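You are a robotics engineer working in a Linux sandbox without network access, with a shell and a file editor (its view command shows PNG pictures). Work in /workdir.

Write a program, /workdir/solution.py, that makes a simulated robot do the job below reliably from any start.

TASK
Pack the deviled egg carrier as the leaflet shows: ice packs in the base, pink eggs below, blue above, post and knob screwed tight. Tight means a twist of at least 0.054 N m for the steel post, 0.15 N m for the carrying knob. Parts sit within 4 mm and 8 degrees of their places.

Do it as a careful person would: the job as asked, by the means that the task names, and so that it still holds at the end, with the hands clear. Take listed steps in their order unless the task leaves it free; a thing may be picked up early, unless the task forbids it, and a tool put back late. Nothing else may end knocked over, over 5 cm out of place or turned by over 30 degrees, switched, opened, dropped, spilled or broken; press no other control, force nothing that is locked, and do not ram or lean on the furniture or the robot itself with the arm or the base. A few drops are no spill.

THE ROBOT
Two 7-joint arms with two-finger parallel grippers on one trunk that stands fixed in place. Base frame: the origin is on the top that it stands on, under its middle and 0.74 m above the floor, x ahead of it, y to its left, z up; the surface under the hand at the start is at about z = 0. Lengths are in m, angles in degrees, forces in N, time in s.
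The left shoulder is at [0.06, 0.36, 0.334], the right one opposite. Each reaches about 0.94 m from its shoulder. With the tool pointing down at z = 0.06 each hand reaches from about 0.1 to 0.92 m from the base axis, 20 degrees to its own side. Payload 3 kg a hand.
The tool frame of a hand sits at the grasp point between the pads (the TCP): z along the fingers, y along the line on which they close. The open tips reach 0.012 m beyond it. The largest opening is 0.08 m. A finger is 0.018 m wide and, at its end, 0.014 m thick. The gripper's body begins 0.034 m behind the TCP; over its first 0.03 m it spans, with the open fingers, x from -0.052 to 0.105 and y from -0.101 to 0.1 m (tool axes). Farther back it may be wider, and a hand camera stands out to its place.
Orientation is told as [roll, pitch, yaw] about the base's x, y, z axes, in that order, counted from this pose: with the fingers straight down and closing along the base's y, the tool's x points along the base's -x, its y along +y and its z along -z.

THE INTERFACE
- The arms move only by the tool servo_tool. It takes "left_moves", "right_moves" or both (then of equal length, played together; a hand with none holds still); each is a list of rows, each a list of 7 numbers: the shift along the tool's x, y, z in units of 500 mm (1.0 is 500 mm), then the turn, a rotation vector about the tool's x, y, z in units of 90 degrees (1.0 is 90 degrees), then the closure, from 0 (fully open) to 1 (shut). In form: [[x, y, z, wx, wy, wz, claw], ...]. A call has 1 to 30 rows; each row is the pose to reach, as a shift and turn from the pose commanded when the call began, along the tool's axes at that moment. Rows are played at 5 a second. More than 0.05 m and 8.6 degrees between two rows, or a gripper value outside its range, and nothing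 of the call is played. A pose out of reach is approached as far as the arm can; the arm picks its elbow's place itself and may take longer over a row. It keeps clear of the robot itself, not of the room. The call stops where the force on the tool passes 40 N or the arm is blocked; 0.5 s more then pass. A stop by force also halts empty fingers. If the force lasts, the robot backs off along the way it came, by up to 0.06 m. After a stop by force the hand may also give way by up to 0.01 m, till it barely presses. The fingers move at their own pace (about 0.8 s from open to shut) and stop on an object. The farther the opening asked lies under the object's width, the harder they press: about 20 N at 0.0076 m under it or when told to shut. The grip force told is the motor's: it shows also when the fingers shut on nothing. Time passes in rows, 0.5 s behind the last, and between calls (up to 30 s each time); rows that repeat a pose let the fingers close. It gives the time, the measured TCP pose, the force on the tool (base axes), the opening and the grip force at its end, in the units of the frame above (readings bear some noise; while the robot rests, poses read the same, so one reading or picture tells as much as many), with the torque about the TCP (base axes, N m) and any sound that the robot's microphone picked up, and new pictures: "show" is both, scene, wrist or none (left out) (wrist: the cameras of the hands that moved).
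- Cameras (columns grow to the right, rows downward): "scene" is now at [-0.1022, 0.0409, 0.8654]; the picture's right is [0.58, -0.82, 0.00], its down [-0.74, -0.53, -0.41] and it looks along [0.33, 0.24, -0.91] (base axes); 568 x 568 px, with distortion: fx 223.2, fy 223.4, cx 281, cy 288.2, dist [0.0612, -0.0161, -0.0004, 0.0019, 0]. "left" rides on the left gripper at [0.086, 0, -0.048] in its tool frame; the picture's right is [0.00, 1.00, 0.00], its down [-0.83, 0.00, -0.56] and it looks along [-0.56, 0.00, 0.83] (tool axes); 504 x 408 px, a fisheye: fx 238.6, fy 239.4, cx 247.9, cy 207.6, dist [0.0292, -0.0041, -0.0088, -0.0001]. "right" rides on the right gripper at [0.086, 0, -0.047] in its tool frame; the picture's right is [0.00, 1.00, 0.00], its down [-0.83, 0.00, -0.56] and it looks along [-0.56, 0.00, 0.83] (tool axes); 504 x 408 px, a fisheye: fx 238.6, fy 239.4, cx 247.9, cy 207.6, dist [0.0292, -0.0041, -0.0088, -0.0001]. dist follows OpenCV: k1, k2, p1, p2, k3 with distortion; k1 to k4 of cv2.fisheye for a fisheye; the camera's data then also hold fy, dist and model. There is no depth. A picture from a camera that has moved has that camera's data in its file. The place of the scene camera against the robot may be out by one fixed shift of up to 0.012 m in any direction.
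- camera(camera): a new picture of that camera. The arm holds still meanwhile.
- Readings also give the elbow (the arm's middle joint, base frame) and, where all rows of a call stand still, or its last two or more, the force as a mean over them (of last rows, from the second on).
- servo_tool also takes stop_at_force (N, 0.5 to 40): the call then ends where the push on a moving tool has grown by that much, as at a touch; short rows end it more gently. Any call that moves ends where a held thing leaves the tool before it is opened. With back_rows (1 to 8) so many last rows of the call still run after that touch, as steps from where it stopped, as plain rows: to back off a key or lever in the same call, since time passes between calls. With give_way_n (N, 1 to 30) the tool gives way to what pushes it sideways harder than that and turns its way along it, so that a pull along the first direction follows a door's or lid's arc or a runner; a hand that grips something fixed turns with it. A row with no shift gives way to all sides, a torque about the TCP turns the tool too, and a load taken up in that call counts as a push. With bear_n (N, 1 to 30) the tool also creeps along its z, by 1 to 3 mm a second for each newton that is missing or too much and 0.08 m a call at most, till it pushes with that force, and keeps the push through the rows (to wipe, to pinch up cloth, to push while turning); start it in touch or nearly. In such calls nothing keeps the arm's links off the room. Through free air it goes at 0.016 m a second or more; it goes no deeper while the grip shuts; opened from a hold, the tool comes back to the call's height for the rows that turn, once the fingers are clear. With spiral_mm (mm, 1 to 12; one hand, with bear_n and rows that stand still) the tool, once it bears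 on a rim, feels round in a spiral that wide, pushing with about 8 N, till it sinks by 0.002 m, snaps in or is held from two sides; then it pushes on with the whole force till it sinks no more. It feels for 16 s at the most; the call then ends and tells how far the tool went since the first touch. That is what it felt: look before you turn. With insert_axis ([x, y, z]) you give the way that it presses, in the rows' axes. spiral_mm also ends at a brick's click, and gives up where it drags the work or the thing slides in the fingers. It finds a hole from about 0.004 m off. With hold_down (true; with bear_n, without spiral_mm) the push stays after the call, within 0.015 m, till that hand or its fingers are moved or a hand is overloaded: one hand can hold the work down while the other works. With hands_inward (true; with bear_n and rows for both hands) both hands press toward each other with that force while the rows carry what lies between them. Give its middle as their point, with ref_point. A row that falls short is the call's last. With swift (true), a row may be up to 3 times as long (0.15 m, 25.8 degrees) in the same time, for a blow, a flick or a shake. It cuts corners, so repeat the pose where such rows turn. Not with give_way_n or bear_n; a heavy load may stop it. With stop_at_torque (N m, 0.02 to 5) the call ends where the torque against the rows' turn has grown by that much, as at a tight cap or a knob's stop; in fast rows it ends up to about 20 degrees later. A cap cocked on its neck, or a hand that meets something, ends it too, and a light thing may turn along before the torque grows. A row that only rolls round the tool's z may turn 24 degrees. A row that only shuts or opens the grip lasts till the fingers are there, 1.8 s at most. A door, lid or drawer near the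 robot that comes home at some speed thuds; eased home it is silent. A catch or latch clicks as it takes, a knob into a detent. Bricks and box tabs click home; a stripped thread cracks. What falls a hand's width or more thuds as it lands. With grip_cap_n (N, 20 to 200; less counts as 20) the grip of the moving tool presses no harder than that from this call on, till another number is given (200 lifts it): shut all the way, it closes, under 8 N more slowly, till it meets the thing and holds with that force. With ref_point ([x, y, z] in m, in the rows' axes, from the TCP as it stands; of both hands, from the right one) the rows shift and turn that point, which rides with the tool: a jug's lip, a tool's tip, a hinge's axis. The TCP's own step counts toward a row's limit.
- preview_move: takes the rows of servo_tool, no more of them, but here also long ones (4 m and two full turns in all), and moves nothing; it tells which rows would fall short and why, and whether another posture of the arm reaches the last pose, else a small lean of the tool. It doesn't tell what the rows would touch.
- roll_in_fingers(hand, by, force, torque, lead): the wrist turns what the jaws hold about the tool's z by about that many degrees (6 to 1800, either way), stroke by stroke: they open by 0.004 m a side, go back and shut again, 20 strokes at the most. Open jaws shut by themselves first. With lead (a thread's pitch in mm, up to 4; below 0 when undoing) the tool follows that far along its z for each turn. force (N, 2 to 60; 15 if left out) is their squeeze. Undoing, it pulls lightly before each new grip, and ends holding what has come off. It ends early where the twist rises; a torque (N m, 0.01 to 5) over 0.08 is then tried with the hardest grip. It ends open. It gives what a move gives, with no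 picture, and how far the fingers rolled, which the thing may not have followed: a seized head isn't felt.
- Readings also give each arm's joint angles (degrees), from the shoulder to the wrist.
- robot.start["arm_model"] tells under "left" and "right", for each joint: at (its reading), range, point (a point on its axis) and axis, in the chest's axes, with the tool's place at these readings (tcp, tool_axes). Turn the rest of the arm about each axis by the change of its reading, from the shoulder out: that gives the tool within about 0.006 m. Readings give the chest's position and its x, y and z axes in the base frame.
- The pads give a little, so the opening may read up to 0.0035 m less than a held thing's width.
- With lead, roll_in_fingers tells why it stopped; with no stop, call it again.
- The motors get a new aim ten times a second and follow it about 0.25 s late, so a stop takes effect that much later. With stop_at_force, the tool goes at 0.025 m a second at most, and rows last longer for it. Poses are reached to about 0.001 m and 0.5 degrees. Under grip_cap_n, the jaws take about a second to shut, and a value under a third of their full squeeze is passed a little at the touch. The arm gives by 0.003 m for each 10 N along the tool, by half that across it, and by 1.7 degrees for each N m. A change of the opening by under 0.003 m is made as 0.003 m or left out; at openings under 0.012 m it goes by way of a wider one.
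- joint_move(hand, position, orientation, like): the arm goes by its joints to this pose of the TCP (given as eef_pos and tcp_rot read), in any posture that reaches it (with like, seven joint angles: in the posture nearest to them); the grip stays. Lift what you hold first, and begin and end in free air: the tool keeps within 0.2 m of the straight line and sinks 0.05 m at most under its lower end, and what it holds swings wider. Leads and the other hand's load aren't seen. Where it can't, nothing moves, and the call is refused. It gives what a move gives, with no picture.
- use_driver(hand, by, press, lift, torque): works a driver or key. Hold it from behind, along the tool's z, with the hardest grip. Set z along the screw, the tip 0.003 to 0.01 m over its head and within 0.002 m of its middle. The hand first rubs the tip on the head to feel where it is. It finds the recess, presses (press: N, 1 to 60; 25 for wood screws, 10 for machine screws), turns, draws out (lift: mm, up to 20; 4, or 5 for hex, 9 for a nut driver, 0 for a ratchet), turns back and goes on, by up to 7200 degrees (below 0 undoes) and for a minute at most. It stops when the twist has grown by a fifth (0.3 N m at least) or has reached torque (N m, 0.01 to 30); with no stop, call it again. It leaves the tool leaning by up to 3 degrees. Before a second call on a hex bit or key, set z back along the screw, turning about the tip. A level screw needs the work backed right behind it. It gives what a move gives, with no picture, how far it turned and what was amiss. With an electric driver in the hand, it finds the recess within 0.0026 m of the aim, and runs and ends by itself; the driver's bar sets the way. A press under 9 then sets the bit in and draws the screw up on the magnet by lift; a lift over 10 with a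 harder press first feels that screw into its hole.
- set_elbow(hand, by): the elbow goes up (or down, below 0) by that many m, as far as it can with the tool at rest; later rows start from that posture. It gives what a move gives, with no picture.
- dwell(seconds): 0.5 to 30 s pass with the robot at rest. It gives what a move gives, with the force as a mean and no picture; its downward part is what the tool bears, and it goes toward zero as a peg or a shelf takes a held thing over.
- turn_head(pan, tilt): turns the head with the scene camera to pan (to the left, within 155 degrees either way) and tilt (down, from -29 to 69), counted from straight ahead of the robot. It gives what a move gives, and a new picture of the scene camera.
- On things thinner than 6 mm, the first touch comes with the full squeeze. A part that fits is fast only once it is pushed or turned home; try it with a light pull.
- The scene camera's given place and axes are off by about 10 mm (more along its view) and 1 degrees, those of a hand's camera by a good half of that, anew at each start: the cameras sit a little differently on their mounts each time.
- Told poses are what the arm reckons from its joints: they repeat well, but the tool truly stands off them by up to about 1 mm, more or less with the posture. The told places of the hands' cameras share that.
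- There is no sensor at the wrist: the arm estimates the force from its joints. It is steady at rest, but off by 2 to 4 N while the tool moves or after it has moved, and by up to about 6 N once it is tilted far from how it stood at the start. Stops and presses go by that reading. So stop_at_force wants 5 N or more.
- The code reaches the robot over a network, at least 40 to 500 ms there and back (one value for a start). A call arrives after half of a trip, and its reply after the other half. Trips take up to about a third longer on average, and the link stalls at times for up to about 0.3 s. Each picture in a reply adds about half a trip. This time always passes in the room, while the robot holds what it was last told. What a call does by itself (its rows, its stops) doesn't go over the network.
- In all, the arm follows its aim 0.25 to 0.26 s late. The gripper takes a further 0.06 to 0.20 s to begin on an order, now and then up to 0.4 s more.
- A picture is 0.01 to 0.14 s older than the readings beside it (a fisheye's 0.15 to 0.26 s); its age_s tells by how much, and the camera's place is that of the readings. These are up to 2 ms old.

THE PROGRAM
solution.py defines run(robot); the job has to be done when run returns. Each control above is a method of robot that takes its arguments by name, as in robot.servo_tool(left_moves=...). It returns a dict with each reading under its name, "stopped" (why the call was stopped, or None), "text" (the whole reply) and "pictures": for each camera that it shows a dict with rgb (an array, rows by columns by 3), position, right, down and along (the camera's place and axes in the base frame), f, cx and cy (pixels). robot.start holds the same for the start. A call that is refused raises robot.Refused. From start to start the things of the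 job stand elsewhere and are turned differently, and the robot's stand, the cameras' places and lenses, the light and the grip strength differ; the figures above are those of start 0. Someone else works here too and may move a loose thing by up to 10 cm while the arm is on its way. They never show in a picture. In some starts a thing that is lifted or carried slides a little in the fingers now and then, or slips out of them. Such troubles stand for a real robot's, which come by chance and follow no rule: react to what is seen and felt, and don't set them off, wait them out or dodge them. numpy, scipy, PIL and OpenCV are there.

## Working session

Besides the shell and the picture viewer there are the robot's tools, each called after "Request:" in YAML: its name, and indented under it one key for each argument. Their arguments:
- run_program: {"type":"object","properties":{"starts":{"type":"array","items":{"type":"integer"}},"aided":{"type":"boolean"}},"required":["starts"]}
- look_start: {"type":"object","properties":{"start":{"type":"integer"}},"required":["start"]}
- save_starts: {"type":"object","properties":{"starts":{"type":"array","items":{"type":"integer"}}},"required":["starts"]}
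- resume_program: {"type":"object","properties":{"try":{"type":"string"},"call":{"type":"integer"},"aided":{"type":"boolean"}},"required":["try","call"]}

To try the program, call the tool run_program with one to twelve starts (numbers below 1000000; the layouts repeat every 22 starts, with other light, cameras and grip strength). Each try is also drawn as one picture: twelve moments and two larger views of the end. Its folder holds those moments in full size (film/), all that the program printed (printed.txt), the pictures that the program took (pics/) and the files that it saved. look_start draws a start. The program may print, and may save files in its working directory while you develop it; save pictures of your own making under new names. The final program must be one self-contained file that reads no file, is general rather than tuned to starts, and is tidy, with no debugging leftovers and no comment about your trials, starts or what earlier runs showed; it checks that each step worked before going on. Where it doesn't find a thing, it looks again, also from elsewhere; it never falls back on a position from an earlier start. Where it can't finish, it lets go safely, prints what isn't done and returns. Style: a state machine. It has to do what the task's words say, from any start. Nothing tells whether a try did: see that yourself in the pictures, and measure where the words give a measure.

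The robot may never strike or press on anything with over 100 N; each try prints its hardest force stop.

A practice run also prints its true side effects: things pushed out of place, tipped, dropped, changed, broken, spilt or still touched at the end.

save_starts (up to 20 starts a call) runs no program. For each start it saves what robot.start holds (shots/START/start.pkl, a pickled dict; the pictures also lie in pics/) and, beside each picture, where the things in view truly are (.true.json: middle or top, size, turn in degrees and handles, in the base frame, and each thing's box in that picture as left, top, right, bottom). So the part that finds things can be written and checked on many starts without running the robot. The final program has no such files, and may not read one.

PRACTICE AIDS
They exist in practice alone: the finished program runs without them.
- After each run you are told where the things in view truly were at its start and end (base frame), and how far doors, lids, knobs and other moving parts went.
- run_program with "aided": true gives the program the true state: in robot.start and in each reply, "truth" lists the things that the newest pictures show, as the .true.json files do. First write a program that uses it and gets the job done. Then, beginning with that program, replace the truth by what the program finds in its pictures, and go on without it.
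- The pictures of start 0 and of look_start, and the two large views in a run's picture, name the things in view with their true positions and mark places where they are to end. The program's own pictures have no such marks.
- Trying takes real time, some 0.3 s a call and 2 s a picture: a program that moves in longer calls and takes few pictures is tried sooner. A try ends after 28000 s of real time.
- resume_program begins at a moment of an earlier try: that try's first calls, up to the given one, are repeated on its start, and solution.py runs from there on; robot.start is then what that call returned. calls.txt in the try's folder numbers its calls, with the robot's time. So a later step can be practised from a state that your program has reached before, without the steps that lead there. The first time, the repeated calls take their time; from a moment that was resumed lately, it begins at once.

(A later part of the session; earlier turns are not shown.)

```bash
cd /workdir && cat src/a_arm.py src/b_room.py
```

```text
"""Packs the deviled egg carrier: ice packs, lower tray, pink eggs, post, upper tray, blue eggs, cover, knob.

Lengths are in metres and angles in degrees unless a name says otherwise. Poses are 4 x 4 matrices in the base frame.
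"""
import contextlib
import heapq
import itertools
from dataclasses import dataclass
from functools import cached_property

import cv2
import numpy as np
from scipy.optimize import least_squares
from scipy.sparse.csgraph import dijkstra
from scipy.spatial.distance import cdist
from scipy.spatial.transform import Rotation

HANDS = ('left', 'right')
OTHER = {'left': 'right', 'right': 'left'}


# ---------------------------------------------------------------------------------------------------------------------
# Poses
# ---------------------------------------------------------------------------------------------------------------------

def spin(axis, radians):
    """Rotation matrices about one coordinate axis, for any array of angles."""
    cos, sin = np.cos(radians), np.sin(radians)
    a, b = (axis + 1) % 3, (axis + 2) % 3
    out = np.zeros(np.shape(radians) + (3, 3))
    out[..., axis, axis] = 1
    out[..., a, a] = out[..., b, b] = cos
    out[..., a, b], out[..., b, a] = -sin, sin
    return out


def pose(x=0., y=0., z=0., yaw=0., pitch=0., roll=0.):
    out = np.eye(4)
    out[:3, :3] = spin(2, np.radians(yaw)) @ spin(1, np.radians(pitch)) @ spin(0, np.radians(roll))
    out[:3, 3] = x, y, z
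    return out


SAME = np.eye(4)
HALF_TURN = pose(yaw=180)
DOWN = np.diag([-1., 1., -1., 1.])


def shifted(frame, by):
    out = frame.copy()
    out[..., :3, 3] += by
    return out


def carried(frame, points):
    return points @ np.swapaxes(frame[..., :3, :3], -1, -2) + frame[..., None, :3, 3]


def yaw_of(frame):
    return float(np.degrees(np.arctan2(frame[1, 0], frame[0, 0])))


def tilt_of(frame):
    return float(np.degrees(np.arccos(min(1., abs(frame[2, 2])))))


def wrapped(angle, period=360.):
    return (angle + period / 2) % period - period / 2


def apart(a, b):
    return float(np.hypot(*(a[:2, 3] - b[:2, 3])))


def turn_between(a, b):
    return float(np.degrees(Rotation.from_matrix(a[:3, :3].T @ b[:3, :3]).magnitude()))


def between(a, b, shares):
    """Poses on the straight way from a to b."""
    shares = np.asarray(shares, float)[:, None]
    turn = Rotation.from_matrix(a[:3, :3].T @ b[:3, :3]).as_rotvec()
    out = np.tile(np.eye(4), (len(shares), 1, 1))
    out[:, :3, :3] = a[:3, :3] @ Rotation.from_rotvec(shares * turn).as_matrix()
    out[:, :3, 3] = a[:3, 3] + shares * (b[:3, 3] - a[:3, 3])
    return out


# ---------------------------------------------------------------------------------------------------------------------
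# The arms: kinematics and shape
# ---------------------------------------------------------------------------------------------------------------------

SHOULDER = {'left': np.array([.06, .36, .334]), 'right': np.array([.06, -.36, .334])}
JOINT_SIGN = {'left': np.array([-1., 1, -1, 1, -1, 1, -1]), 'right': np.ones(7)}
JOINT_LOW = np.array([-164., -99, -164, 6, -164, -33, -209])
JOINT_HIGH = np.array([164., 99, 164, 174, 164, 179, 119])
JOINT_SPARE = np.array([10., 6, 10, 3, 5, 4, 14])
LINK = np.array([[0, 0, 0], [0, 0, 0], [0, 0, .316], [.0825, 0, 0], [-.0825, 0, .384], [0, 0, 0], [-.088, 0, 0]])
TOOL_LENGTH = .207


def link_frames(hand, joints):
    """Frames of the seven links and of the tool, for any array of postures."""
    angles = np.radians(np.asarray(joints, float) * JOINT_SIGN[hand])
    frames = np.zeros(angles.shape[:-1] + (8, 4, 4))
    frames[..., 3, 3] = 1
    axes, place = np.eye(3), SHOULDER[hand]
    for j in range(7):
        place = place + axes @ LINK[j]
        axes = axes @ spin(1 if j % 2 else 2, angles[..., j])
        frames[..., j, :3, :3], frames[..., j, :3, 3] = axes, place
    frames[..., 7, :3, :3], frames[..., 7, :3, 3] = axes, place + axes[..., 2] * TOOL_LENGTH
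    return frames


def tool_at(hand, joints):
    return link_frames(hand, joints)[..., 7, :, :]


def postures(hand, tool, last_joint=None):
    """All postures that reach a tool pose with room to the joint limits, in closed form over the last joint."""
    if last_joint is None:
        last_joint = np.arange(JOINT_LOW[6] + JOINT_SPARE[6], JOINT_HIGH[6] - JOINT_SPARE[6], 3.)
    a7 = np.radians(last_joint * JOINT_SIGN[hand][6])
    wrist_axes = tool[:3, :3] @ spin(2, -a7)
    reach = tool[:3, 3] - tool[:3, 2] * TOOL_LENGTH - wrist_axes @ LINK[6] - SHOULDER[hand]
    upper, fore = np.linalg.norm(LINK[2] + LINK[3]), np.linalg.norm(LINK[4])
    bend = np.arctan2(LINK[3, 0], LINK[2, 2]) + np.arctan2(LINK[3, 0], LINK[4, 2])
    found = []
    with np.errstate(invalid='ignore'):
        a4 = np.pi + bend - np.arccos((upper ** 2 + fore ** 2 - (reach ** 2).sum(1)) / (2 * upper * fore))
        in_fore = (LINK[2] + LINK[3]) @ spin(1, a4) + LINK[4]
        in_wrist = np.einsum('nji,nj->ni', wrist_axes, reach)
        side = np.sign(in_fore[:, 0])
        for flip in (1, -1):
            a6 = (np.arctan2(-in_wrist[:, 0], in_wrist[:, 2])
                  + flip * np.arccos(in_fore[:, 2] / np.hypot(in_wrist[:, 0], in_wrist[:, 2])))
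            turned = np.einsum('nij,nj->ni', spin(1, a6), in_wrist)
            a5 = np.arctan2(-turned[:, 1] * side, turned[:, 0] * side)
            axes = wrist_axes @ spin(1, -a6) @ spin(2, -a5) @ spin(1, -a4)
            for lean in (1, -1):
                a1 = np.arctan2(lean * axes[:, 1, 2], lean * axes[:, 0, 2])
                a2 = lean * np.arccos(np.clip(axes[:, 2, 2], -1, 1))
                a3 = np.arctan2(lean * axes[:, 2, 1], -lean * axes[:, 2, 0])
                found.append(np.stack([a1, a2, a3, a4, a5, a6, a7], 1))
        joints = np.degrees(np.vstack(found)) * JOINT_SIGN[hand]
        joints[:, 5] = (joints[:, 5] + 90) % 360 - 90
        return joints[((joints >= JOINT_LOW + JOINT_SPARE) & (joints <= JOINT_HIGH - JOINT_SPARE)).all(1)]


def strain(joints):
    """How awkward postures are: 0 for an upright, unwound arm that is far from its limits."""
    joints = np.asarray(joints)
    room = np.minimum(joints - JOINT_LOW, JOINT_HIGH - joints) / JOINT_SPARE
    return ((np.abs(joints[..., 2]) + np.abs(joints[..., 4])) / 100 + np.abs(joints[..., 6]) / 600
            + (np.clip(2.5 - room, 0, None) ** 2).sum(-1) / 4)


def balls(start, end, count, radius):
    return np.column_stack([np.linspace(start, end, count), np.full(count, radius)])


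LINK_BALLS = {
    0: balls((0, -.05, -.06), (0, -.05, -.06), 1, .06),
    1: np.vstack([balls((0, -.075, 0), (0, .075, 0), 3, .06), balls((0, 0, .07), (0, 0, .19), 3, .06)]),
    2: np.vstack([balls((0, 0, -.09), (0, 0, -.04), 2, .06), balls((.04, .04, -.025), (.0825, .07, 0), 2, .062)]),
    3: np.vstack([balls((0, 0, 0), (0, -.07, 0), 2, .062), balls((-.05, -.035, .035), (-.0825, 0, .11), 3, .06)]),
    4: np.vstack([balls((0, 0, -.22), (0, .04, -.17), 2, .056), balls((0, .075, -.13), (0, .09, -.06), 3, .036),
                  balls((0, .02, 0), (0, .082, 0), 2, .053)]),
    5: np.vstack([balls((-.04, 0, 0), (-.088, 0, .02), 2, .053), balls((-.088, 0, -.04), (-.088, 0, 0), 2, .05)]),
}
HAND_BALLS = np.vstack([
    balls((-.009, -.09, -.047), (-.009, .09, -.047), 13, .012), balls((.009, -.09, -.047), (.009, .09, -.047), 13, .012),
    balls((0, -.073, -.072), (0, .073, -.072), 7, .031), balls((0, -.073, -.098), (0, .073, -.098), 5, .031),
    balls((-.04, -.007, -.056), (-.04, .007, -.056), 2, .013), balls((-.035, 0, -.075), (.05, 0, -.09), 4, .02),
    balls((.085, 0, -.062), (.097, 0, -.068), 2, .017), balls((.075, 0, -.085), (.095, 0, -.085), 2, .018),
    balls((0, 0, -.135), (0, 0, -.135), 1, .046), balls((0, -.072, -.135), (0, .072, -.135), 5, .026)])
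TRUNK_BALLS = np.vstack([balls((0, 0, .1), (-.1, 0, .87), 16, .035), balls((-.1, 0, .88), (-.1, 0, .88), 1, .07)]
                        + [balls((.06, y, .06), (.06, y, .12), 2, .075) for y in (-.36, .36)]
                        + [balls((.06, y, .17), (.06, y, .26), 4, .06) for y in (-.36, .36)])


def finger_balls(opening):
    one = np.vstack([balls((-.003, .007, .005), (.003, .007, .005), 2, .0072),
                     balls((-.003, .007, -.005), (.003, .007, -.005), 2, .0072),
                     balls((0, .011, -.014), (0, .017, -.026), 2, .0105)]) + (0, opening / 2, 0, 0)
    return np.vstack([one, one * (1, -1, 1, 1)])


def placed_balls(frame, shape):
    centres = carried(frame, shape[..., :3])
    return np.concatenate([centres, np.broadcast_to(shape[..., 3:], centres.shape[:-1] + (1,))], -1)


def arm_balls(hand, frames, links=tuple(LINK_BALLS)):
    """Balls that fill an arm's links. The left arm is the mirror image of the right one."""
    mirror = (1, JOINT_SIGN[hand][0], 1, 1)
    return np.concatenate([placed_balls(frames[..., link, :, :], LINK_BALLS[link] * mirror) for link in links], -2)


def whole_arm(hand, joints):
    frames = link_frames(hand, joints)
    return np.vstack([arm_balls(hand, frames), placed_balls(frames[7], np.vstack([HAND_BALLS, finger_balls(.08)]))])


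def ball_gap(these, those):
    """For each set of moving balls, the least gap to one set of fixed balls."""
    gaps = (cdist(these[..., :3].reshape(-1, 3), those[:, :3]) - those[:, 3]).min(1).reshape(these.shape[:-1])
    return (gaps - these[..., 3]).min(-1)


# ---------------------------------------------------------------------------------------------------------------------
# Free room and ways through it
# ---------------------------------------------------------------------------------------------------------------------

FAR_ENOUGH = .04
ARM_MARGIN = .025
HAND_MARGIN = .003
WALL_MARGIN = .006
TRUNK_MARGIN = .012
TRAVEL_MARGIN = .02
LOAD_TILT = 40.


def box(frame, half_x, half_y, top, corner=0., slope=0.):
    """An upright box that stands on the table, with rounded corners and a top that may rise along its x."""
    return [frame[0, 3], frame[1, 3], np.radians(yaw_of(frame)), half_x, half_y, corner, top, slope]


ROBOT_FEET = [box(pose(0, 0), .075, .045, .12, .02), box(pose(.02, .36), .115, .1, .022, .03),
              box(pose(.02, -.36), .115, .1, .022, .03)]


def plan_distance(points, boxes):
    """Signed distance in plan view between points and boxes, pair by pair, and each point's x along its box."""
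    dx, dy = points[..., 0] - boxes[..., 0], points[..., 1] - boxes[..., 1]
    cos, sin = np.cos(boxes[..., 2]), np.sin(boxes[..., 2])
    along = dx * cos + dy * sin
    qx = np.abs(along) - boxes[..., 3] + boxes[..., 5]
    qy = np.abs(dy * cos - dx * sin) - boxes[..., 4] + boxes[..., 5]
    return np.hypot(qx.clip(0), qy.clip(0)) + np.maximum(qx, qy).clip(None, 0) - boxes[..., 5], along


def box_gap(spheres, boxes):
    """For each set of balls, the least gap to any box, counted up to FAR_ENOUGH."""
    flat = spheres.reshape(-1, 4)
    gaps = np.full(len(flat), FAR_ENOUGH)
    tops = boxes[:, 6] + boxes[:, 7] * boxes[:, 3]
    low = np.flatnonzero(flat[:, 2] - flat[:, 3] < tops.max() + FAR_ENOUGH)
    reach = flat[low, 3:] + FAR_ENOUGH
    near = cdist(flat[low, :2], boxes[:, :2]) < np.hypot(boxes[:, 3], boxes[:, 4]) + reach
    ball, which = np.nonzero(near & (flat[low, 2:3] - reach < tops))
    points, boxes = flat[low[ball]], boxes[which]
    side, along = plan_distance(points, boxes)
    above = (points[:, 2] - boxes[:, 6] - boxes[:, 7] * along) / np.hypot(1, boxes[:, 7])
    distance = np.hypot(side.clip(0), above.clip(0)) + np.maximum(side, above).clip(None, 0)
    np.minimum.at(gaps, low[ball], distance - points[:, 3])
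    return gaps.reshape(spheres.shape[:-1]).min(-1)


def hand_shape(opening):
    return np.vstack([HAND_BALLS + (0, 0, 0, HAND_MARGIN), finger_balls(opening)])


class Space:
    """The room that one arm has between the table, the walls, things on the table and the rest of the robot."""

    def __init__(self, hand, walls, boxes, other_joints=None, opening=.08, load=None, load_up=None):
        self.hand, self.walls, self.load_up = hand, walls, load_up
        self.boxes = np.array(ROBOT_FEET + list(boxes))
        self.other = None if other_joints is None else whole_arm(OTHER[hand], other_joints) + (0, 0, 0, .03)
        self.tool_shape = np.vstack([hand_shape(opening)] + ([] if load is None else [load]))

    def room_gap(self, spheres):
        to_walls = (self.walls - WALL_MARGIN - spheres[..., :2]).min(-1)
        gap = np.minimum((np.minimum(to_walls, spheres[..., 2]) - spheres[..., 3]).min(-1), box_gap(spheres, self.boxes))
        return gap if self.other is None else np.minimum(gap, ball_gap(spheres, self.other))

    def tool_gap(self, tools, shapes=None):
        spheres = placed_balls(tools, self.tool_shape if shapes is None else shapes)
        return np.minimum(self.room_gap(spheres), ball_gap(spheres, TRUNK_BALLS) - TRUNK_MARGIN)

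    def arm_gap(self, frames):
        links = self.room_gap(arm_balls(self.hand, frames, (1, 2, 3, 4, 5)) + (0, 0, 0, ARM_MARGIN))
        trunk = ball_gap(arm_balls(self.hand, frames, (2, 3, 4, 5)), TRUNK_BALLS)
        upper = arm_balls(self.hand, frames, (0, 1))[..., None, :, :]
        outer = np.concatenate([arm_balls(self.hand, frames, (4, 5)) + (0, 0, 0, ARM_MARGIN),
                                placed_balls(frames[..., 7, :, :], self.tool_shape[::2])], -2)[..., None, :]
        own = (np.linalg.norm(outer[..., :3] - upper[..., :3], axis=-1) - outer[..., 3] - upper[..., 3]).min((-1, -2))
        return np.minimum(links, np.minimum(trunk, own))

    def gap(self, joints):
        frames = link_frames(self.hand, joints)
        return np.minimum(self.tool_gap(frames[..., 7, :, :]), self.arm_gap(frames))

    def free_postures(self, tool, margin=0., count=40):
        """The least strained postures at a tool pose whose links keep clear, best first."""
        options = postures(self.hand, tool)
        options = options[np.argsort(strain(options))]
        options = options[::len(options) // count + 1]
        return options[self.arm_gap(link_frames(self.hand, options)) > margin] if len(options) else options

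    def route(self, start, goal, tries=120):
        """Postures that lead from start to goal through free room, or None."""
        ends = np.array([start, goal])
        end_gaps = self.gap(ends)
        end_tilt = self.load_tilt(ends).max()

        def passable(joints):
            eased = (end_gaps - .002 + .0006 * cdist(joints, ends, 'chebyshev')).min(1)
            return (self.gap(joints) > np.minimum(eased, TRAVEL_MARGIN)) & (self.load_tilt(joints) < end_tilt + LOAD_TILT)

        def open_line(a, b):
            line = np.linspace(a, b, int(np.abs(b - a) @ (1, 1, .7, .8, .4, .4, .2) / 2.5) + 3)
            return passable(line[2::5]).all() and passable(line).all()

        if open_line(start, goal):
            return [goal]
        escapes = [(0, 0, rise) for rise in (.04, .09, .15, .22, .32)] + [(-.05, 0, .04), (0, -.05, .02)]
        tools, shares = tool_at(self.hand, ends), (.3, .5, .7)
        stops = [(shifted(tool, by), end) for tool, end in zip(tools, ends) for by in escapes]
        stops += [(shifted(tool, (0, 0, rise)), start + share * (goal - start))
                  for tool, share in zip(between(*tools, shares), shares) for rise in (.04, .15)]
        stops = [nearest_posture(self.hand, tool, like) for tool, like in stops]
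        nodes = np.array([start, goal] + [joints for joints in stops if joints is not None])
        dice = np.random.default_rng(0)
        for spread in (0, 15, 35):
            if spread:
                pairs, share = dice.choice(nodes, (2, 150)), dice.random((150, 1))
                extra = pairs[0] * share + pairs[1] * (1 - share) + dice.normal(0, spread, (150, 7))
                extra = extra.clip(JOINT_LOW + JOINT_SPARE, JOINT_HIGH - JOINT_SPARE)
                nodes = np.vstack([nodes, extra[passable(extra)][:30]])
            way = lazy_search(nodes, open_line, tries)
            if way is not None:
                return way
        return None

    def load_tilt(self, joints):
        if self.load_up is None:
            return np.zeros(len(joints))
        return np.degrees(np.arccos((tool_at(self.hand, joints)[:, 2, :3] @ self.load_up).clip(-1, 1)))


def nearest_posture(hand, tool, like, within=75.):
    """The posture at a tool pose that is most like a given one, or None if there is only a quite different one."""
    last = (like[6] + np.arange(-45, 45.1, 1.)).clip(JOINT_LOW[6] + JOINT_SPARE[6], JOINT_HIGH[6] - JOINT_SPARE[6])
    options = postures(hand, tool, last)
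    options = options[np.abs(options - like).max(1, initial=0) < within]
    return options[np.argmin(((options - like) ** 2).sum(1))] if len(options) else None


def lazy_search(nodes, open_line, tries):
    """The quickest chain from node 0 to node 1, where a link is only tested once the best chain needs it."""
    cost = cdist(nodes, nodes, 'chebyshev') + .2 * cdist(nodes, nodes) + 40
    cost[0, 1] = cost[1, 0] = 0
    tested = set()
    for _ in range(tries):
        before = dijkstra(cost, indices=1, return_predecessors=True)[1]
        if before[0] < 0:
            return None
        chain = [0]
        while chain[-1] != 1:
            chain.append(before[chain[-1]])
        for a, b in zip(chain, chain[1:]):
            if (a, b) not in tested and not open_line(nodes[a], nodes[b]):
                cost[a, b] = cost[b, a] = 0
                break
            tested.add((a, b))
        else:
            return list(nodes[chain[1:]])
    return None
```

Request:
run_program:
  starts: [0,1,2,3,8,13,17,18,20,5]
  aided: true

```text
start 0: the program ran to its end; ended at 1073 s after 501 calls; force stops 0; side effects: none; picture: runs/044_start0/film.png
truly, at the start (base frame, m): carrier base middle [0.301, 0.43, 0.017], turned -89.0 degrees; ice pack middle [0.414, 0.416, 0.01], turned -83.0 degrees; ice pack middle [0.47, 0.419, 0.01], turned -90.0 degrees; egg tray middle [0.183, 0.202, 0.021], turned -4.0 degrees; pink deviled egg middle [0.382, 0.609, 0.026], turned 149.0 degrees; pink deviled egg middle [0.311, 0.766, 0.016], turned -42.0 degrees; pink deviled egg middle [0.298, 0.646, 0.026], turned 96.0 degrees; egg tray middle [0.424, 0.264, 0.021], turned -88.0 degrees; blue deviled egg middle [0.27, 0.562, 0.026], turned 85.0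 degrees; blue deviled egg middle [0.144, 0.465, 0.016], turned -64.0 degrees; blue deviled egg middle [0.168, 0.662, 0.016], turned -176.0 degrees; blue deviled egg middle [0.42, 0.535, 0.016], turned 173.0 degrees; clear cover middle [0.545, 0.069, 0.054], turned 107.0 degrees; steel post middle [0.238, 0.073, 0.066], turned -78.0 degrees; carrying knob middle [0.389, 0.041, 0.017], turned 161.0 degrees; blue dye cup middle [0.472, -0.143, 0.038], turned -90.0 degrees
truly, at the end (base frame, m): carrier base middle [0.412, 0.451, 0.017], turned -92.0 degrees; egg tray middle [0.412, 0.451, 0.091], turned 87.0 degrees; pink deviled egg middle [0.446, 0.411, 0.046], turned 87.0 degrees; pink deviled egg middle [0.374, 0.414, 0.046], turned -92.0 degrees; egg tray middle [0.412, 0.451, 0.049], turned -92.0 degrees; blue deviled egg middle [0.375, 0.414, 0.088], turned -92.0 degrees; blue deviled egg middle [0.446, 0.41, 0.088], turned -93.0 degrees; blue deviled egg middle [0.451, 0.489, 0.088], turned 89.0 degrees; blue deviled egg middle [0.379, 0.492, 0.088], turned 87.0 degrees; clear cover middle [0.413, 0.451, 0.077], turned 88.0 degrees; carrying knob middle [0.412, 0.451, 0.147], turned 124.0 degrees
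  316 s  trouble in take: the pink egg has slipped out of the fingers
 1073 s  the carrier is packed
calls 502 real 1672 cpu 78

start 1: the program ran to its end; ended at 992 s after 474 calls; force stops 0; side effects: none; picture: runs/044_start1/film.png
truly, at the start (base frame, m): carrier base middle [0.226, 0.15, 0.017], turned -86.0 degrees; ice pack middle [0.349, 0.133, 0.01], turned -97.0 degrees; ice pack middle [0.428, 0.093, 0.01], turned -92.0 degrees; egg tray middle [0.221, -0.045, 0.021], turned -103.0 degrees; pink deviled egg middle [0.077, 0.196, 0.016], turned 150.0 degrees; pink deviled egg middle [0.269, 0.293, 0.026], turned -99.0 degrees; pink deviled egg middle [0.25, 0.38, 0.026], turned 112.0 degrees; pink deviled egg middle [0.519, 0.423, 0.016], turned 124.0 degrees; egg tray middle [0.393, -0.068, 0.021], turned -91.0 degrees; blue deviled egg middle [0.25, 0.463, 0.016], turned 44.0 degrees; blue deviled egg middle [0.19, 0.296, 0.026], turned -111.0 degrees; blue deviled egg middle [0.342, 0.382, 0.026], turned 75.0 degrees; blue deviled egg middle [0.375, 0.293, 0.026], turned 161.0 degrees; clear cover middle [0.485, -0.242, 0.054], turned -94.0 degrees; steel post middle [0.209, -0.282, 0.066], turned -86.0 degrees; carrying knob middle [0.146, -0.173, 0.017], turned -141.0 degrees
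truly, at the end (base frame, m): carrier base middle [0.34, 0.127, 0.017], turned -96.0 degrees; egg tray middle [0.34, 0.126, 0.049], turned -95.0 degrees; pink deviled egg middle [0.3, 0.09, 0.046], turned -95.0 degrees; pink deviled egg middle [0.307, 0.168, 0.046], turned -98.0 degrees; pink deviled egg middle [0.372, 0.084, 0.046], turned 83.0 degrees; egg tray middle [0.34, 0.126, 0.091], turned -96.0 degrees; blue deviled egg middle [0.3, 0.09, 0.088], turned -94.0 degrees; blue deviled egg middle [0.372, 0.083, 0.088], turned -91.0 degrees; blue deviled egg middle [0.307, 0.169, 0.088], turned 85.0 degrees; blue deviled egg middle [0.379, 0.162, 0.088], turned 84.0 degrees; clear cover middle [0.34, 0.126, 0.077], turned -96.0 degrees; carrying knob middle [0.34, 0.126, 0.147], turned 141.0 degrees
  992 s  the carrier is packed
calls 475 real 1560 cpu 75

start 2: the program ran to its end; ended at 1217 s after 578 calls; force stops 0; side effects: none; picture: runs/044_start2/film.png
truly, at the start (base frame, m): carrier base middle [0.301, 0.44, 0.017], turned -91.0 degrees; ice pack middle [0.419, 0.423, 0.01], turned -95.0 degrees; ice pack middle [0.472, 0.421, 0.01], turned -91.0 degrees; egg tray middle [0.262, 0.26, 0.021], turned -77.0 degrees; pink deviled egg middle [0.162, 0.439, 0.016], turned 90.0 degrees; pink deviled egg middle [0.173, 0.528, 0.016], turned 75.0 degrees; pink deviled egg middle [0.521, 0.769, 0.016], turned 178.0 degrees; pink deviled egg middle [0.468, 0.667, 0.026], turned -164.0 degrees; egg tray middle [0.421, 0.267, 0.021], turned -90.0 degrees; blue deviled egg middle [0.087, 0.586, 0.016], turned -25.0 degrees; blue deviled egg middle [0.244, 0.655, 0.026], turned -43.0 degrees; blue deviled egg middle [0.294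, 0.787, 0.016], turned -104.0 degrees; blue deviled egg middle [0.392, 0.572, 0.026], turned 45.0 degrees; clear cover middle [0.467, 0.051, 0.054], turned 119.0 degrees; steel post middle [0.245, 0.06, 0.066], turned -76.0 degrees; carrying knob middle [0.118, 0.176, 0.017], turned 164.0 degrees
truly, at the end (base frame, m): carrier base middle [0.408, 0.448, 0.017], turned -93.0 degrees; egg tray middle [0.408, 0.447, 0.091], turned -93.0 degrees; pink deviled egg middle [0.442, 0.408, 0.046], turned 85.0 degrees; pink deviled egg middle [0.369, 0.41, 0.046], turned 88.0 degrees; egg tray middle [0.408, 0.448, 0.049], turned -93.0 degrees; blue deviled egg middle [0.441, 0.406, 0.088], turned -91.0 degrees; blue deviled egg middle [0.446, 0.484, 0.088], turned -96.0 degrees; blue deviled egg middle [0.373, 0.488, 0.088], turned -93.0 degrees; blue deviled egg middle [0.369, 0.41, 0.088], turned -92.0 degrees; clear cover middle [0.407, 0.447, 0.077], turned 87.0 degrees; carrying knob middle [0.408, 0.448, 0.147], turned 169.0 degrees
  116 s  trouble in take: the ice pack has slipped out of the fingers
  233 s  trouble in put: the left arm was stopped on its way: stopped (left hand): the held thing left the too
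  233 s  trouble in recover: the ice pack has slipped out of the fingers
  294 s  trouble in take: the fingers did not get down to the grip
 1217 s  the carrier is packed
calls 579 real 1782 cpu 101

start 3: the program ran to its end; ended at 1005 s after 481 calls; force stops 0; side effects: none; picture: runs/044_start3/film.png
truly, at the start (base frame, m): carrier base middle [0.297, 0.445, 0.017], turned -90.0 degrees; ice pack middle [0.413, 0.447, 0.01], turned -98.0 degrees; ice pack middle [0.47, 0.442, 0.01], turned -93.0 degrees; egg tray middle [0.201, 0.255, 0.021], turned -88.0 degrees; pink deviled egg middle [0.151, 0.564, 0.016], turned -144.0 degrees; pink deviled egg middle [0.179, 0.471, 0.016], turned -16.0 degrees; pink deviled egg middle [0.187, 0.755, 0.016], turned 133.0 degrees; pink deviled egg middle [0.467, 0.716, 0.018], turned 7.0 degrees; egg tray middle [0.384, 0.275, 0.021], turned -90.0 degrees; blue deviled egg middle [0.416, 0.786, 0.016], turned 85.0 degrees; blue deviled egg middle [0.39, 0.648, 0.026], turned 86.0 degrees; blue deviled egg middle [0.14, 0.657, 0.016], turned 12.0 degrees; blue deviled egg middle [0.44, 0.535, 0.018], turned 180.0 degrees; clear cover middle [0.417, 0.056, 0.054], turned 168.0 degrees; steel post middle [0.146, 0.062, 0.066], turned -127.0 degrees; carrying knob middle [0.175, 0.141, 0.017], turned 169.0 degrees
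truly, at the end (base frame, m): carrier base middle [0.41, 0.461, 0.017], turned -93.0 degrees; egg tray middle [0.41, 0.46, 0.091], turned -94.0 degrees; pink deviled egg middle [0.448, 0.499, 0.046], turned -95.0 degrees; pink deviled egg middle [0.444, 0.42, 0.046], turned -93.0 degrees; pink deviled egg middle [0.373, 0.424, 0.046], turned 88.0 degrees; egg tray middle [0.41, 0.461, 0.049], turned -93.0 degrees; blue deviled egg middle [0.377, 0.502, 0.088], turned 84.0 degrees; blue deviled egg middle [0.371, 0.425, 0.088], turned 81.0 degrees; blue deviled egg middle [0.444, 0.418, 0.088], turned -94.0 degrees; blue deviled egg middle [0.449, 0.496, 0.088], turned 86.0 degrees; clear cover middle [0.41, 0.46, 0.077], turned -93.0 degrees; carrying knob middle [0.41, 0.461, 0.147], turned 33.0 degrees
 1005 s  the carrier is packed
calls 482 real 1565 cpu 76

start 8: the program ran to its end; ended at 977 s after 461 calls; force stops 0; side effects: none; picture: runs/044_start8/film.png
truly, at the start (base frame, m): carrier base middle [0.253, 0.146, 0.017], turned -85.0 degrees; ice pack middle [0.393, 0.109, 0.01], turned -112.0 degrees; ice pack middle [0.487, 0.101, 0.01], turned -84.0 degrees; egg tray middle [0.268, -0.029, 0.021], turned -95.0 degrees; pink deviled egg middle [0.336, 0.461, 0.016], turned 57.0 degrees; pink deviled egg middle [0.052, 0.224, 0.016], turned -32.0 degrees; pink deviled egg middle [0.385, 0.293, 0.026], turned -87.0 degrees; pink deviled egg middle [0.557, 0.409, 0.016], turned 106.0 degrees; egg tray middle [0.428, -0.077, 0.021], turned -92.0 degrees; blue deviled egg middle [0.475, 0.296, 0.026], turned -7.0 degrees; blue deviled egg middle [0.27, 0.279, 0.026], turned -48.0 degrees; blue deviled egg middle [0.447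, 0.452, 0.016], turned -76.0 degrees; blue deviled egg middle [0.249, 0.422, 0.018], turned -36.0 degrees; clear cover middle [0.421, -0.282, 0.054], turned -75.0 degrees; steel post middle [0.237, -0.275, 0.066], turned -68.0 degrees; carrying knob middle [0.091, -0.091, 0.017], turned 3.0 degrees
truly, at the end (base frame, m): carrier base middle [0.359, 0.15, 0.017], turned -95.0 degrees; egg tray middle [0.359, 0.15, 0.049], turned -95.0 degrees; pink deviled egg middle [0.392, 0.108, 0.046], turned -95.0 degrees; pink deviled egg middle [0.327, 0.191, 0.046], turned -94.0 degrees; pink deviled egg middle [0.321, 0.114, 0.046], turned -95.0 degrees; egg tray middle [0.359, 0.15, 0.091], turned -95.0 degrees; blue deviled egg middle [0.326, 0.192, 0.088], turned 86.0 degrees; blue deviled egg middle [0.32, 0.114, 0.088], turned 84.0 degrees; blue deviled egg middle [0.398, 0.185, 0.088], turned -94.0 degrees; blue deviled egg middle [0.392, 0.107, 0.088], turned -95.0 degrees; clear cover middle [0.359, 0.15, 0.077], turned -95.0 degrees; carrying knob middle [0.359, 0.15, 0.147], turned 48.0 degrees
  977 s  the carrier is packed
calls 462 real 1448 cpu 67

start 13: the program ran to its end; ended at 1247 s after 596 calls; force stops 0; side effects: none; picture: runs/044_start13/film.png
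truly, at the start (base frame, m): carrier base middle [0.249, 0.138, 0.017], turned -90.0 degrees; ice pack middle [0.376, 0.12, 0.01], turned -73.0 degrees; ice pack middle [0.468, 0.112, 0.01], turned -80.0 degrees; egg tray middle [0.272, -0.074, 0.021], turned -84.0 degrees; pink deviled egg middle [0.169, 0.418, 0.016], turned -126.0 degrees; pink deviled egg middle [0.258, 0.478, 0.016], turned -163.0 degrees; pink deviled egg middle [0.422, 0.448, 0.016], turned -78.0 degrees; pink deviled egg middle [0.339, 0.477, 0.016], turned -91.0 degrees; egg tray middle [0.424, -0.053, 0.021], turned -88.0 degrees; blue deviled egg middle [0.28, 0.399, 0.026], turned 17.0 degrees; blue deviled egg middle [0.103, 0.197, 0.016], turned -93.0 degrees; blue deviled egg middle [0.533, 0.439, 0.016], turned -168.0 degrees; blue deviled egg middle [0.421, 0.239, 0.018], turned -14.0 degrees; clear cover middle [0.406, -0.271, 0.054], turned -95.0 degrees; steel post middle [0.151, -0.129, 0.066], turned -62.0 degrees; carrying knob middle [0.568, -0.197, 0.017], turned 172.0 degrees
truly, at the end (base frame, m): carrier base middle [0.339, 0.127, 0.017], turned -92.0 degrees; egg tray middle [0.339, 0.127, 0.049], turned -92.0 degrees; pink deviled egg middle [0.374, 0.087, 0.046], turned -91.0 degrees; pink deviled egg middle [0.302, 0.09, 0.046], turned -92.0 degrees; pink deviled egg middle [0.305, 0.167, 0.046], turned -91.0 degrees; pink deviled egg middle [0.376, 0.165, 0.046], turned -91.0 degrees; egg tray middle [0.339, 0.127, 0.091], turned -93.0 degrees; blue deviled egg middle [0.377, 0.165, 0.088], turned 89.0 degrees; blue deviled egg middle [0.373, 0.086, 0.088], turned -93.0 degrees; blue deviled egg middle [0.305, 0.168, 0.088], turned 88.0 degrees; blue deviled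 egg middle [0.3, 0.089, 0.088], turned -88.0 degrees; clear cover middle [0.339, 0.127, 0.077], turned -92.0 degrees; steel post middle [0.339, 0.127, 0.082], turned -32.0 degrees; carrying knob middle [0.339, 0.127, 0.147], turned 93.0 degrees
  365 s  trouble in put: the left arm finds no free way
  769 s  trouble in take: the blue egg has slipped out of the fingers
  896 s  trouble in take: the cover is not where it was
 1247 s  the carrier is packed
calls 597 real 1887 cpu 93

start 17: the program ran to its end; ended at 1244 s after 612 calls; force stops 0; side effects: none; picture: runs/044_start17/film.png
truly, at the start (base frame, m): carrier base middle [0.25, 0.096, 0.017], turned -89.0 degrees; ice pack middle [0.356, 0.095, 0.01], turned -96.0 degrees; ice pack middle [0.427, 0.086, 0.01], turned -90.0 degrees; egg tray middle [0.217, -0.075, 0.021], turned -88.0 degrees; pink deviled egg middle [0.297, 0.223, 0.026], turned 26.0 degrees; pink deviled egg middle [0.396, 0.214, 0.026], turned -42.0 degrees; pink deviled egg middle [0.059, 0.216, 0.016], turned -176.0 degrees; pink deviled egg middle [0.348, 0.428, 0.016], turned -1.0 degrees; egg tray middle [0.38, -0.072, 0.021], turned -93.0 degrees; blue deviled egg middle [0.121, 0.051, 0.016], turned -3.0 degrees; blue deviled egg middle [0.399, 0.361, 0.018], turned 7.0 degrees; blue deviled egg middle [0.118, 0.13, 0.016], turned -68.0 degrees; blue deviled egg middle [0.488, 0.335, 0.016], turned -93.0 degrees; clear cover middle [0.391, -0.3, 0.054], turned -145.0 degrees; steel post middle [0.236, -0.246, 0.066], turned -59.0 degrees; carrying knob middle [0.102, -0.136, 0.017], turned -135.0 degrees
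truly, at the end (base frame, m): carrier base middle [0.249, 0.093, 0.017], turned -92.0 degrees; egg tray middle [0.249, 0.093, 0.049], turned -92.0 degrees; pink deviled egg middle [0.284, 0.053, 0.046], turned -91.0 degrees; pink deviled egg middle [0.212, 0.055, 0.046], turned -91.0 degrees; egg tray middle [0.249, 0.093, 0.091], turned -91.0 degrees; blue deviled egg middle [0.285, 0.132, 0.088], turned 88.0 degrees; blue deviled egg middle [0.283, 0.052, 0.088], turned 89.0 degrees; blue deviled egg middle [0.213, 0.133, 0.088], turned -92.0 degrees; blue deviled egg middle [0.212, 0.055, 0.088], turned 89.0 degrees; clear cover middle [0.249, 0.093, 0.077], turned -93.0 degrees; carrying knob middle [0.249, 0.093, 0.147], turned 93.0 degrees
  195 s  trouble in take: the blue egg has slipped out of the fingers
  842 s  trouble in take: the blue egg has slipped out of the fingers
 1244 s  the carrier is packed
calls 613 real 1820 cpu 111

start 18: the program ran to its end; ended at 1072 s after 490 calls; force stops 0; side effects: none; picture: runs/044_start18/film.png
truly, at the start (base frame, m): carrier base middle [0.297, 0.145, 0.017], turned -90.0 degrees; ice pack middle [0.407, 0.127, 0.01], turned -86.0 degrees; ice pack middle [0.476, 0.16, 0.01], turned -97.0 degrees; egg tray middle [0.287, -0.019, 0.021], turned -91.0 degrees; pink deviled egg middle [0.414, 0.466, 0.016], turned 43.0 degrees; pink deviled egg middle [0.322, 0.285, 0.026], turned -107.0 degrees; pink deviled egg middle [0.202, 0.267, 0.026], turned -174.0 degrees; pink deviled egg middle [0.23, 0.478, 0.016], turned -80.0 degrees; egg tray middle [0.435, -0.035, 0.021], turned -90.0 degrees; blue deviled egg middle [0.156, 0.115, 0.016], turned -62.0 degrees; blue deviled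 egg middle [0.299, 0.36, 0.026], turned -102.0 degrees; blue deviled egg middle [0.529, 0.466, 0.016], turned 138.0 degrees; blue deviled egg middle [0.15, 0.199, 0.016], turned -3.0 degrees; clear cover middle [0.503, -0.257, 0.054], turned 87.0 degrees; steel post middle [0.195, -0.267, 0.066], turned -83.0 degrees; carrying knob middle [0.325, -0.229, 0.017], turned 109.0 degrees
truly, at the end (base frame, m): carrier base middle [0.359, 0.148, 0.017], turned -96.0 degrees; egg tray middle [0.359, 0.148, 0.049], turned -96.0 degrees; pink deviled egg middle [0.327, 0.191, 0.046], turned -96.0 degrees; pink deviled egg middle [0.318, 0.113, 0.046], turned -97.0 degrees; pink deviled egg middle [0.39, 0.105, 0.046], turned -96.0 degrees; egg tray middle [0.358, 0.148, 0.091], turned -97.0 degrees; blue deviled egg middle [0.327, 0.192, 0.088], turned -96.0 degrees; blue deviled egg middle [0.318, 0.113, 0.088], turned -95.0 degrees; blue deviled egg middle [0.398, 0.183, 0.088], turned 84.0 degrees; blue deviled egg middle [0.39, 0.105, 0.088], turned -98.0 degrees; clear cover middle [0.359, 0.148, 0.077], turned 84.0 degrees; carrying knob middle [0.359, 0.148, 0.147], turned 31.0 degrees
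  356 s  trouble in take: the pink egg has slipped out of the fingers
 1072 s  the carrier is packed
calls 491 real 1549 cpu 75

start 20: the program ran to its end; ended at 1157 s after 500 calls; force stops 0; side effects: none; picture: runs/044_start20/film.png
truly, at the start (base frame, m): carrier base middle [0.271, 0.558, 0.017], turned -91.0 degrees; ice pack middle [0.414, 0.527, 0.01], turned -103.0 degrees; ice pack middle [0.474, 0.545, 0.01], turned -88.0 degrees; egg tray middle [0.238, 0.329, 0.021], turned -73.0 degrees; pink deviled egg middle [0.204, 0.778, 0.02], turned 4.0 degrees; pink deviled egg middle [0.112, 0.483, 0.016], turned -1.0 degrees; pink deviled egg middle [0.427, 0.691, 0.026], turned -98.0 degrees; pink deviled egg middle [0.451, 0.767, 0.026], turned -94.0 degrees; egg tray middle [0.412, 0.338, 0.021], turned -93.0 degrees; blue deviled egg middle [0.103, 0.576, 0.016], turned -73.0 degrees; blue deviled egg middle [0.366, 0.787, 0.026], turned -52.0 degrees; blue deviled egg middle [0.537, 0.849, 0.016], turned -131.0 degrees; blue deviled egg middle [0.143, 0.697, 0.016], turned 78.0 degrees; clear cover middle [0.429, 0.138, 0.054], turned 95.0 degrees; steel post middle [0.274, 0.192, 0.066], turned -71.0 degrees; carrying knob middle [0.235, 0.116, 0.017], turned 43.0 degrees
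truly, at the end (base frame, m): carrier base middle [0.36, 0.561, 0.017], turned -93.0 degrees; egg tray middle [0.359, 0.561, 0.091], turned -93.0 degrees; pink deviled egg middle [0.321, 0.524, 0.046], turned 86.0 degrees; pink deviled egg middle [0.394, 0.521, 0.046], turned -92.0 degrees; pink deviled egg middle [0.397, 0.599, 0.046], turned -92.0 degrees; egg tray middle [0.359, 0.561, 0.049], turned -93.0 degrees; blue deviled egg middle [0.321, 0.525, 0.088], turned -94.0 degrees; blue deviled egg middle [0.393, 0.521, 0.088], turned -91.0 degrees; blue deviled egg middle [0.398, 0.598, 0.088], turned -93.0 degrees; blue deviled egg middle [0.325, 0.603, 0.088], turned 86.0 degrees; clear cover middle [0.36, 0.561, 0.077], turned 87.0 degrees; carrying knob middle [0.36, 0.561, 0.147], turned -20.0 degrees
 1157 s  the carrier is packed
calls 501 real 1643 cpu 74

start 5: the program ran to its end; ended at 1125 s after 508 calls; force stops 0; side effects: none; picture: runs/044_start5/film.png
truly, at the start (base frame, m): carrier base middle [0.22, 0.128, 0.017], turned 179.0 degrees; ice pack middle [0.389, 0.133, 0.01], turned 98.0 degrees; ice pack middle [0.476, 0.143, 0.01], turned 81.0 degrees; egg tray middle [0.274, -0.08, 0.021], turned -95.0 degrees; pink deviled egg middle [0.048, 0.215, 0.016], turned -149.0 degrees; pink deviled egg middle [0.385, 0.338, 0.026], turned -17.0 degrees; pink deviled egg middle [0.31, 0.491, 0.016], turned -127.0 degrees; pink deviled egg middle [0.594, 0.365, 0.016], turned -66.0 degrees; egg tray middle [0.432, -0.023, 0.021], turned -82.0 degrees; blue deviled egg middle [0.257, 0.308, 0.026], turned -97.0 degrees; blue deviled egg middle [0.25, 0.395, 0.026], turned 56.0 degrees; blue deviled egg middle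 [0.479, 0.29, 0.026], turned 19.0 degrees; blue deviled egg middle [0.385, 0.264, 0.026], turned -106.0 degrees; clear cover middle [0.524, -0.279, 0.054], turned 99.0 degrees; steel post middle [0.212, -0.252, 0.066], turned -113.0 degrees; carrying knob middle [0.156, 0.02, 0.017], turned 21.0 degrees
truly, at the end (base frame, m): carrier base middle [0.346, 0.141, 0.017], turned 170.0 degrees; egg tray middle [0.346, 0.141, 0.091], turned -9.0 degrees; pink deviled egg middle [0.301, 0.112, 0.046], turned 171.0 degrees; pink deviled egg middle [0.313, 0.183, 0.046], turned 171.0 degrees; pink deviled egg middle [0.378, 0.1, 0.046], turned -9.0 degrees; egg tray middle [0.346, 0.141, 0.049], turned -10.0 degrees; blue deviled egg middle [0.313, 0.182, 0.088], turned 171.0 degrees; blue deviled egg middle [0.301, 0.112, 0.088], turned -8.0 degrees; blue deviled egg middle [0.39, 0.171, 0.088], turned -8.0 degrees; blue deviled egg middle [0.378, 0.099, 0.088], turned -7.0 degrees; clear cover middle [0.346, 0.141, 0.077], turned 170.0 degrees; carrying knob middle [0.346, 0.141, 0.147], turned -3.0 degrees
  282 s  trouble in take: the pink egg has slipped out of the fingers
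  428 s  trouble in take: the pink egg is not where it was
 1125 s  the carrier is packed
calls 509 real 1629 cpu 80
```

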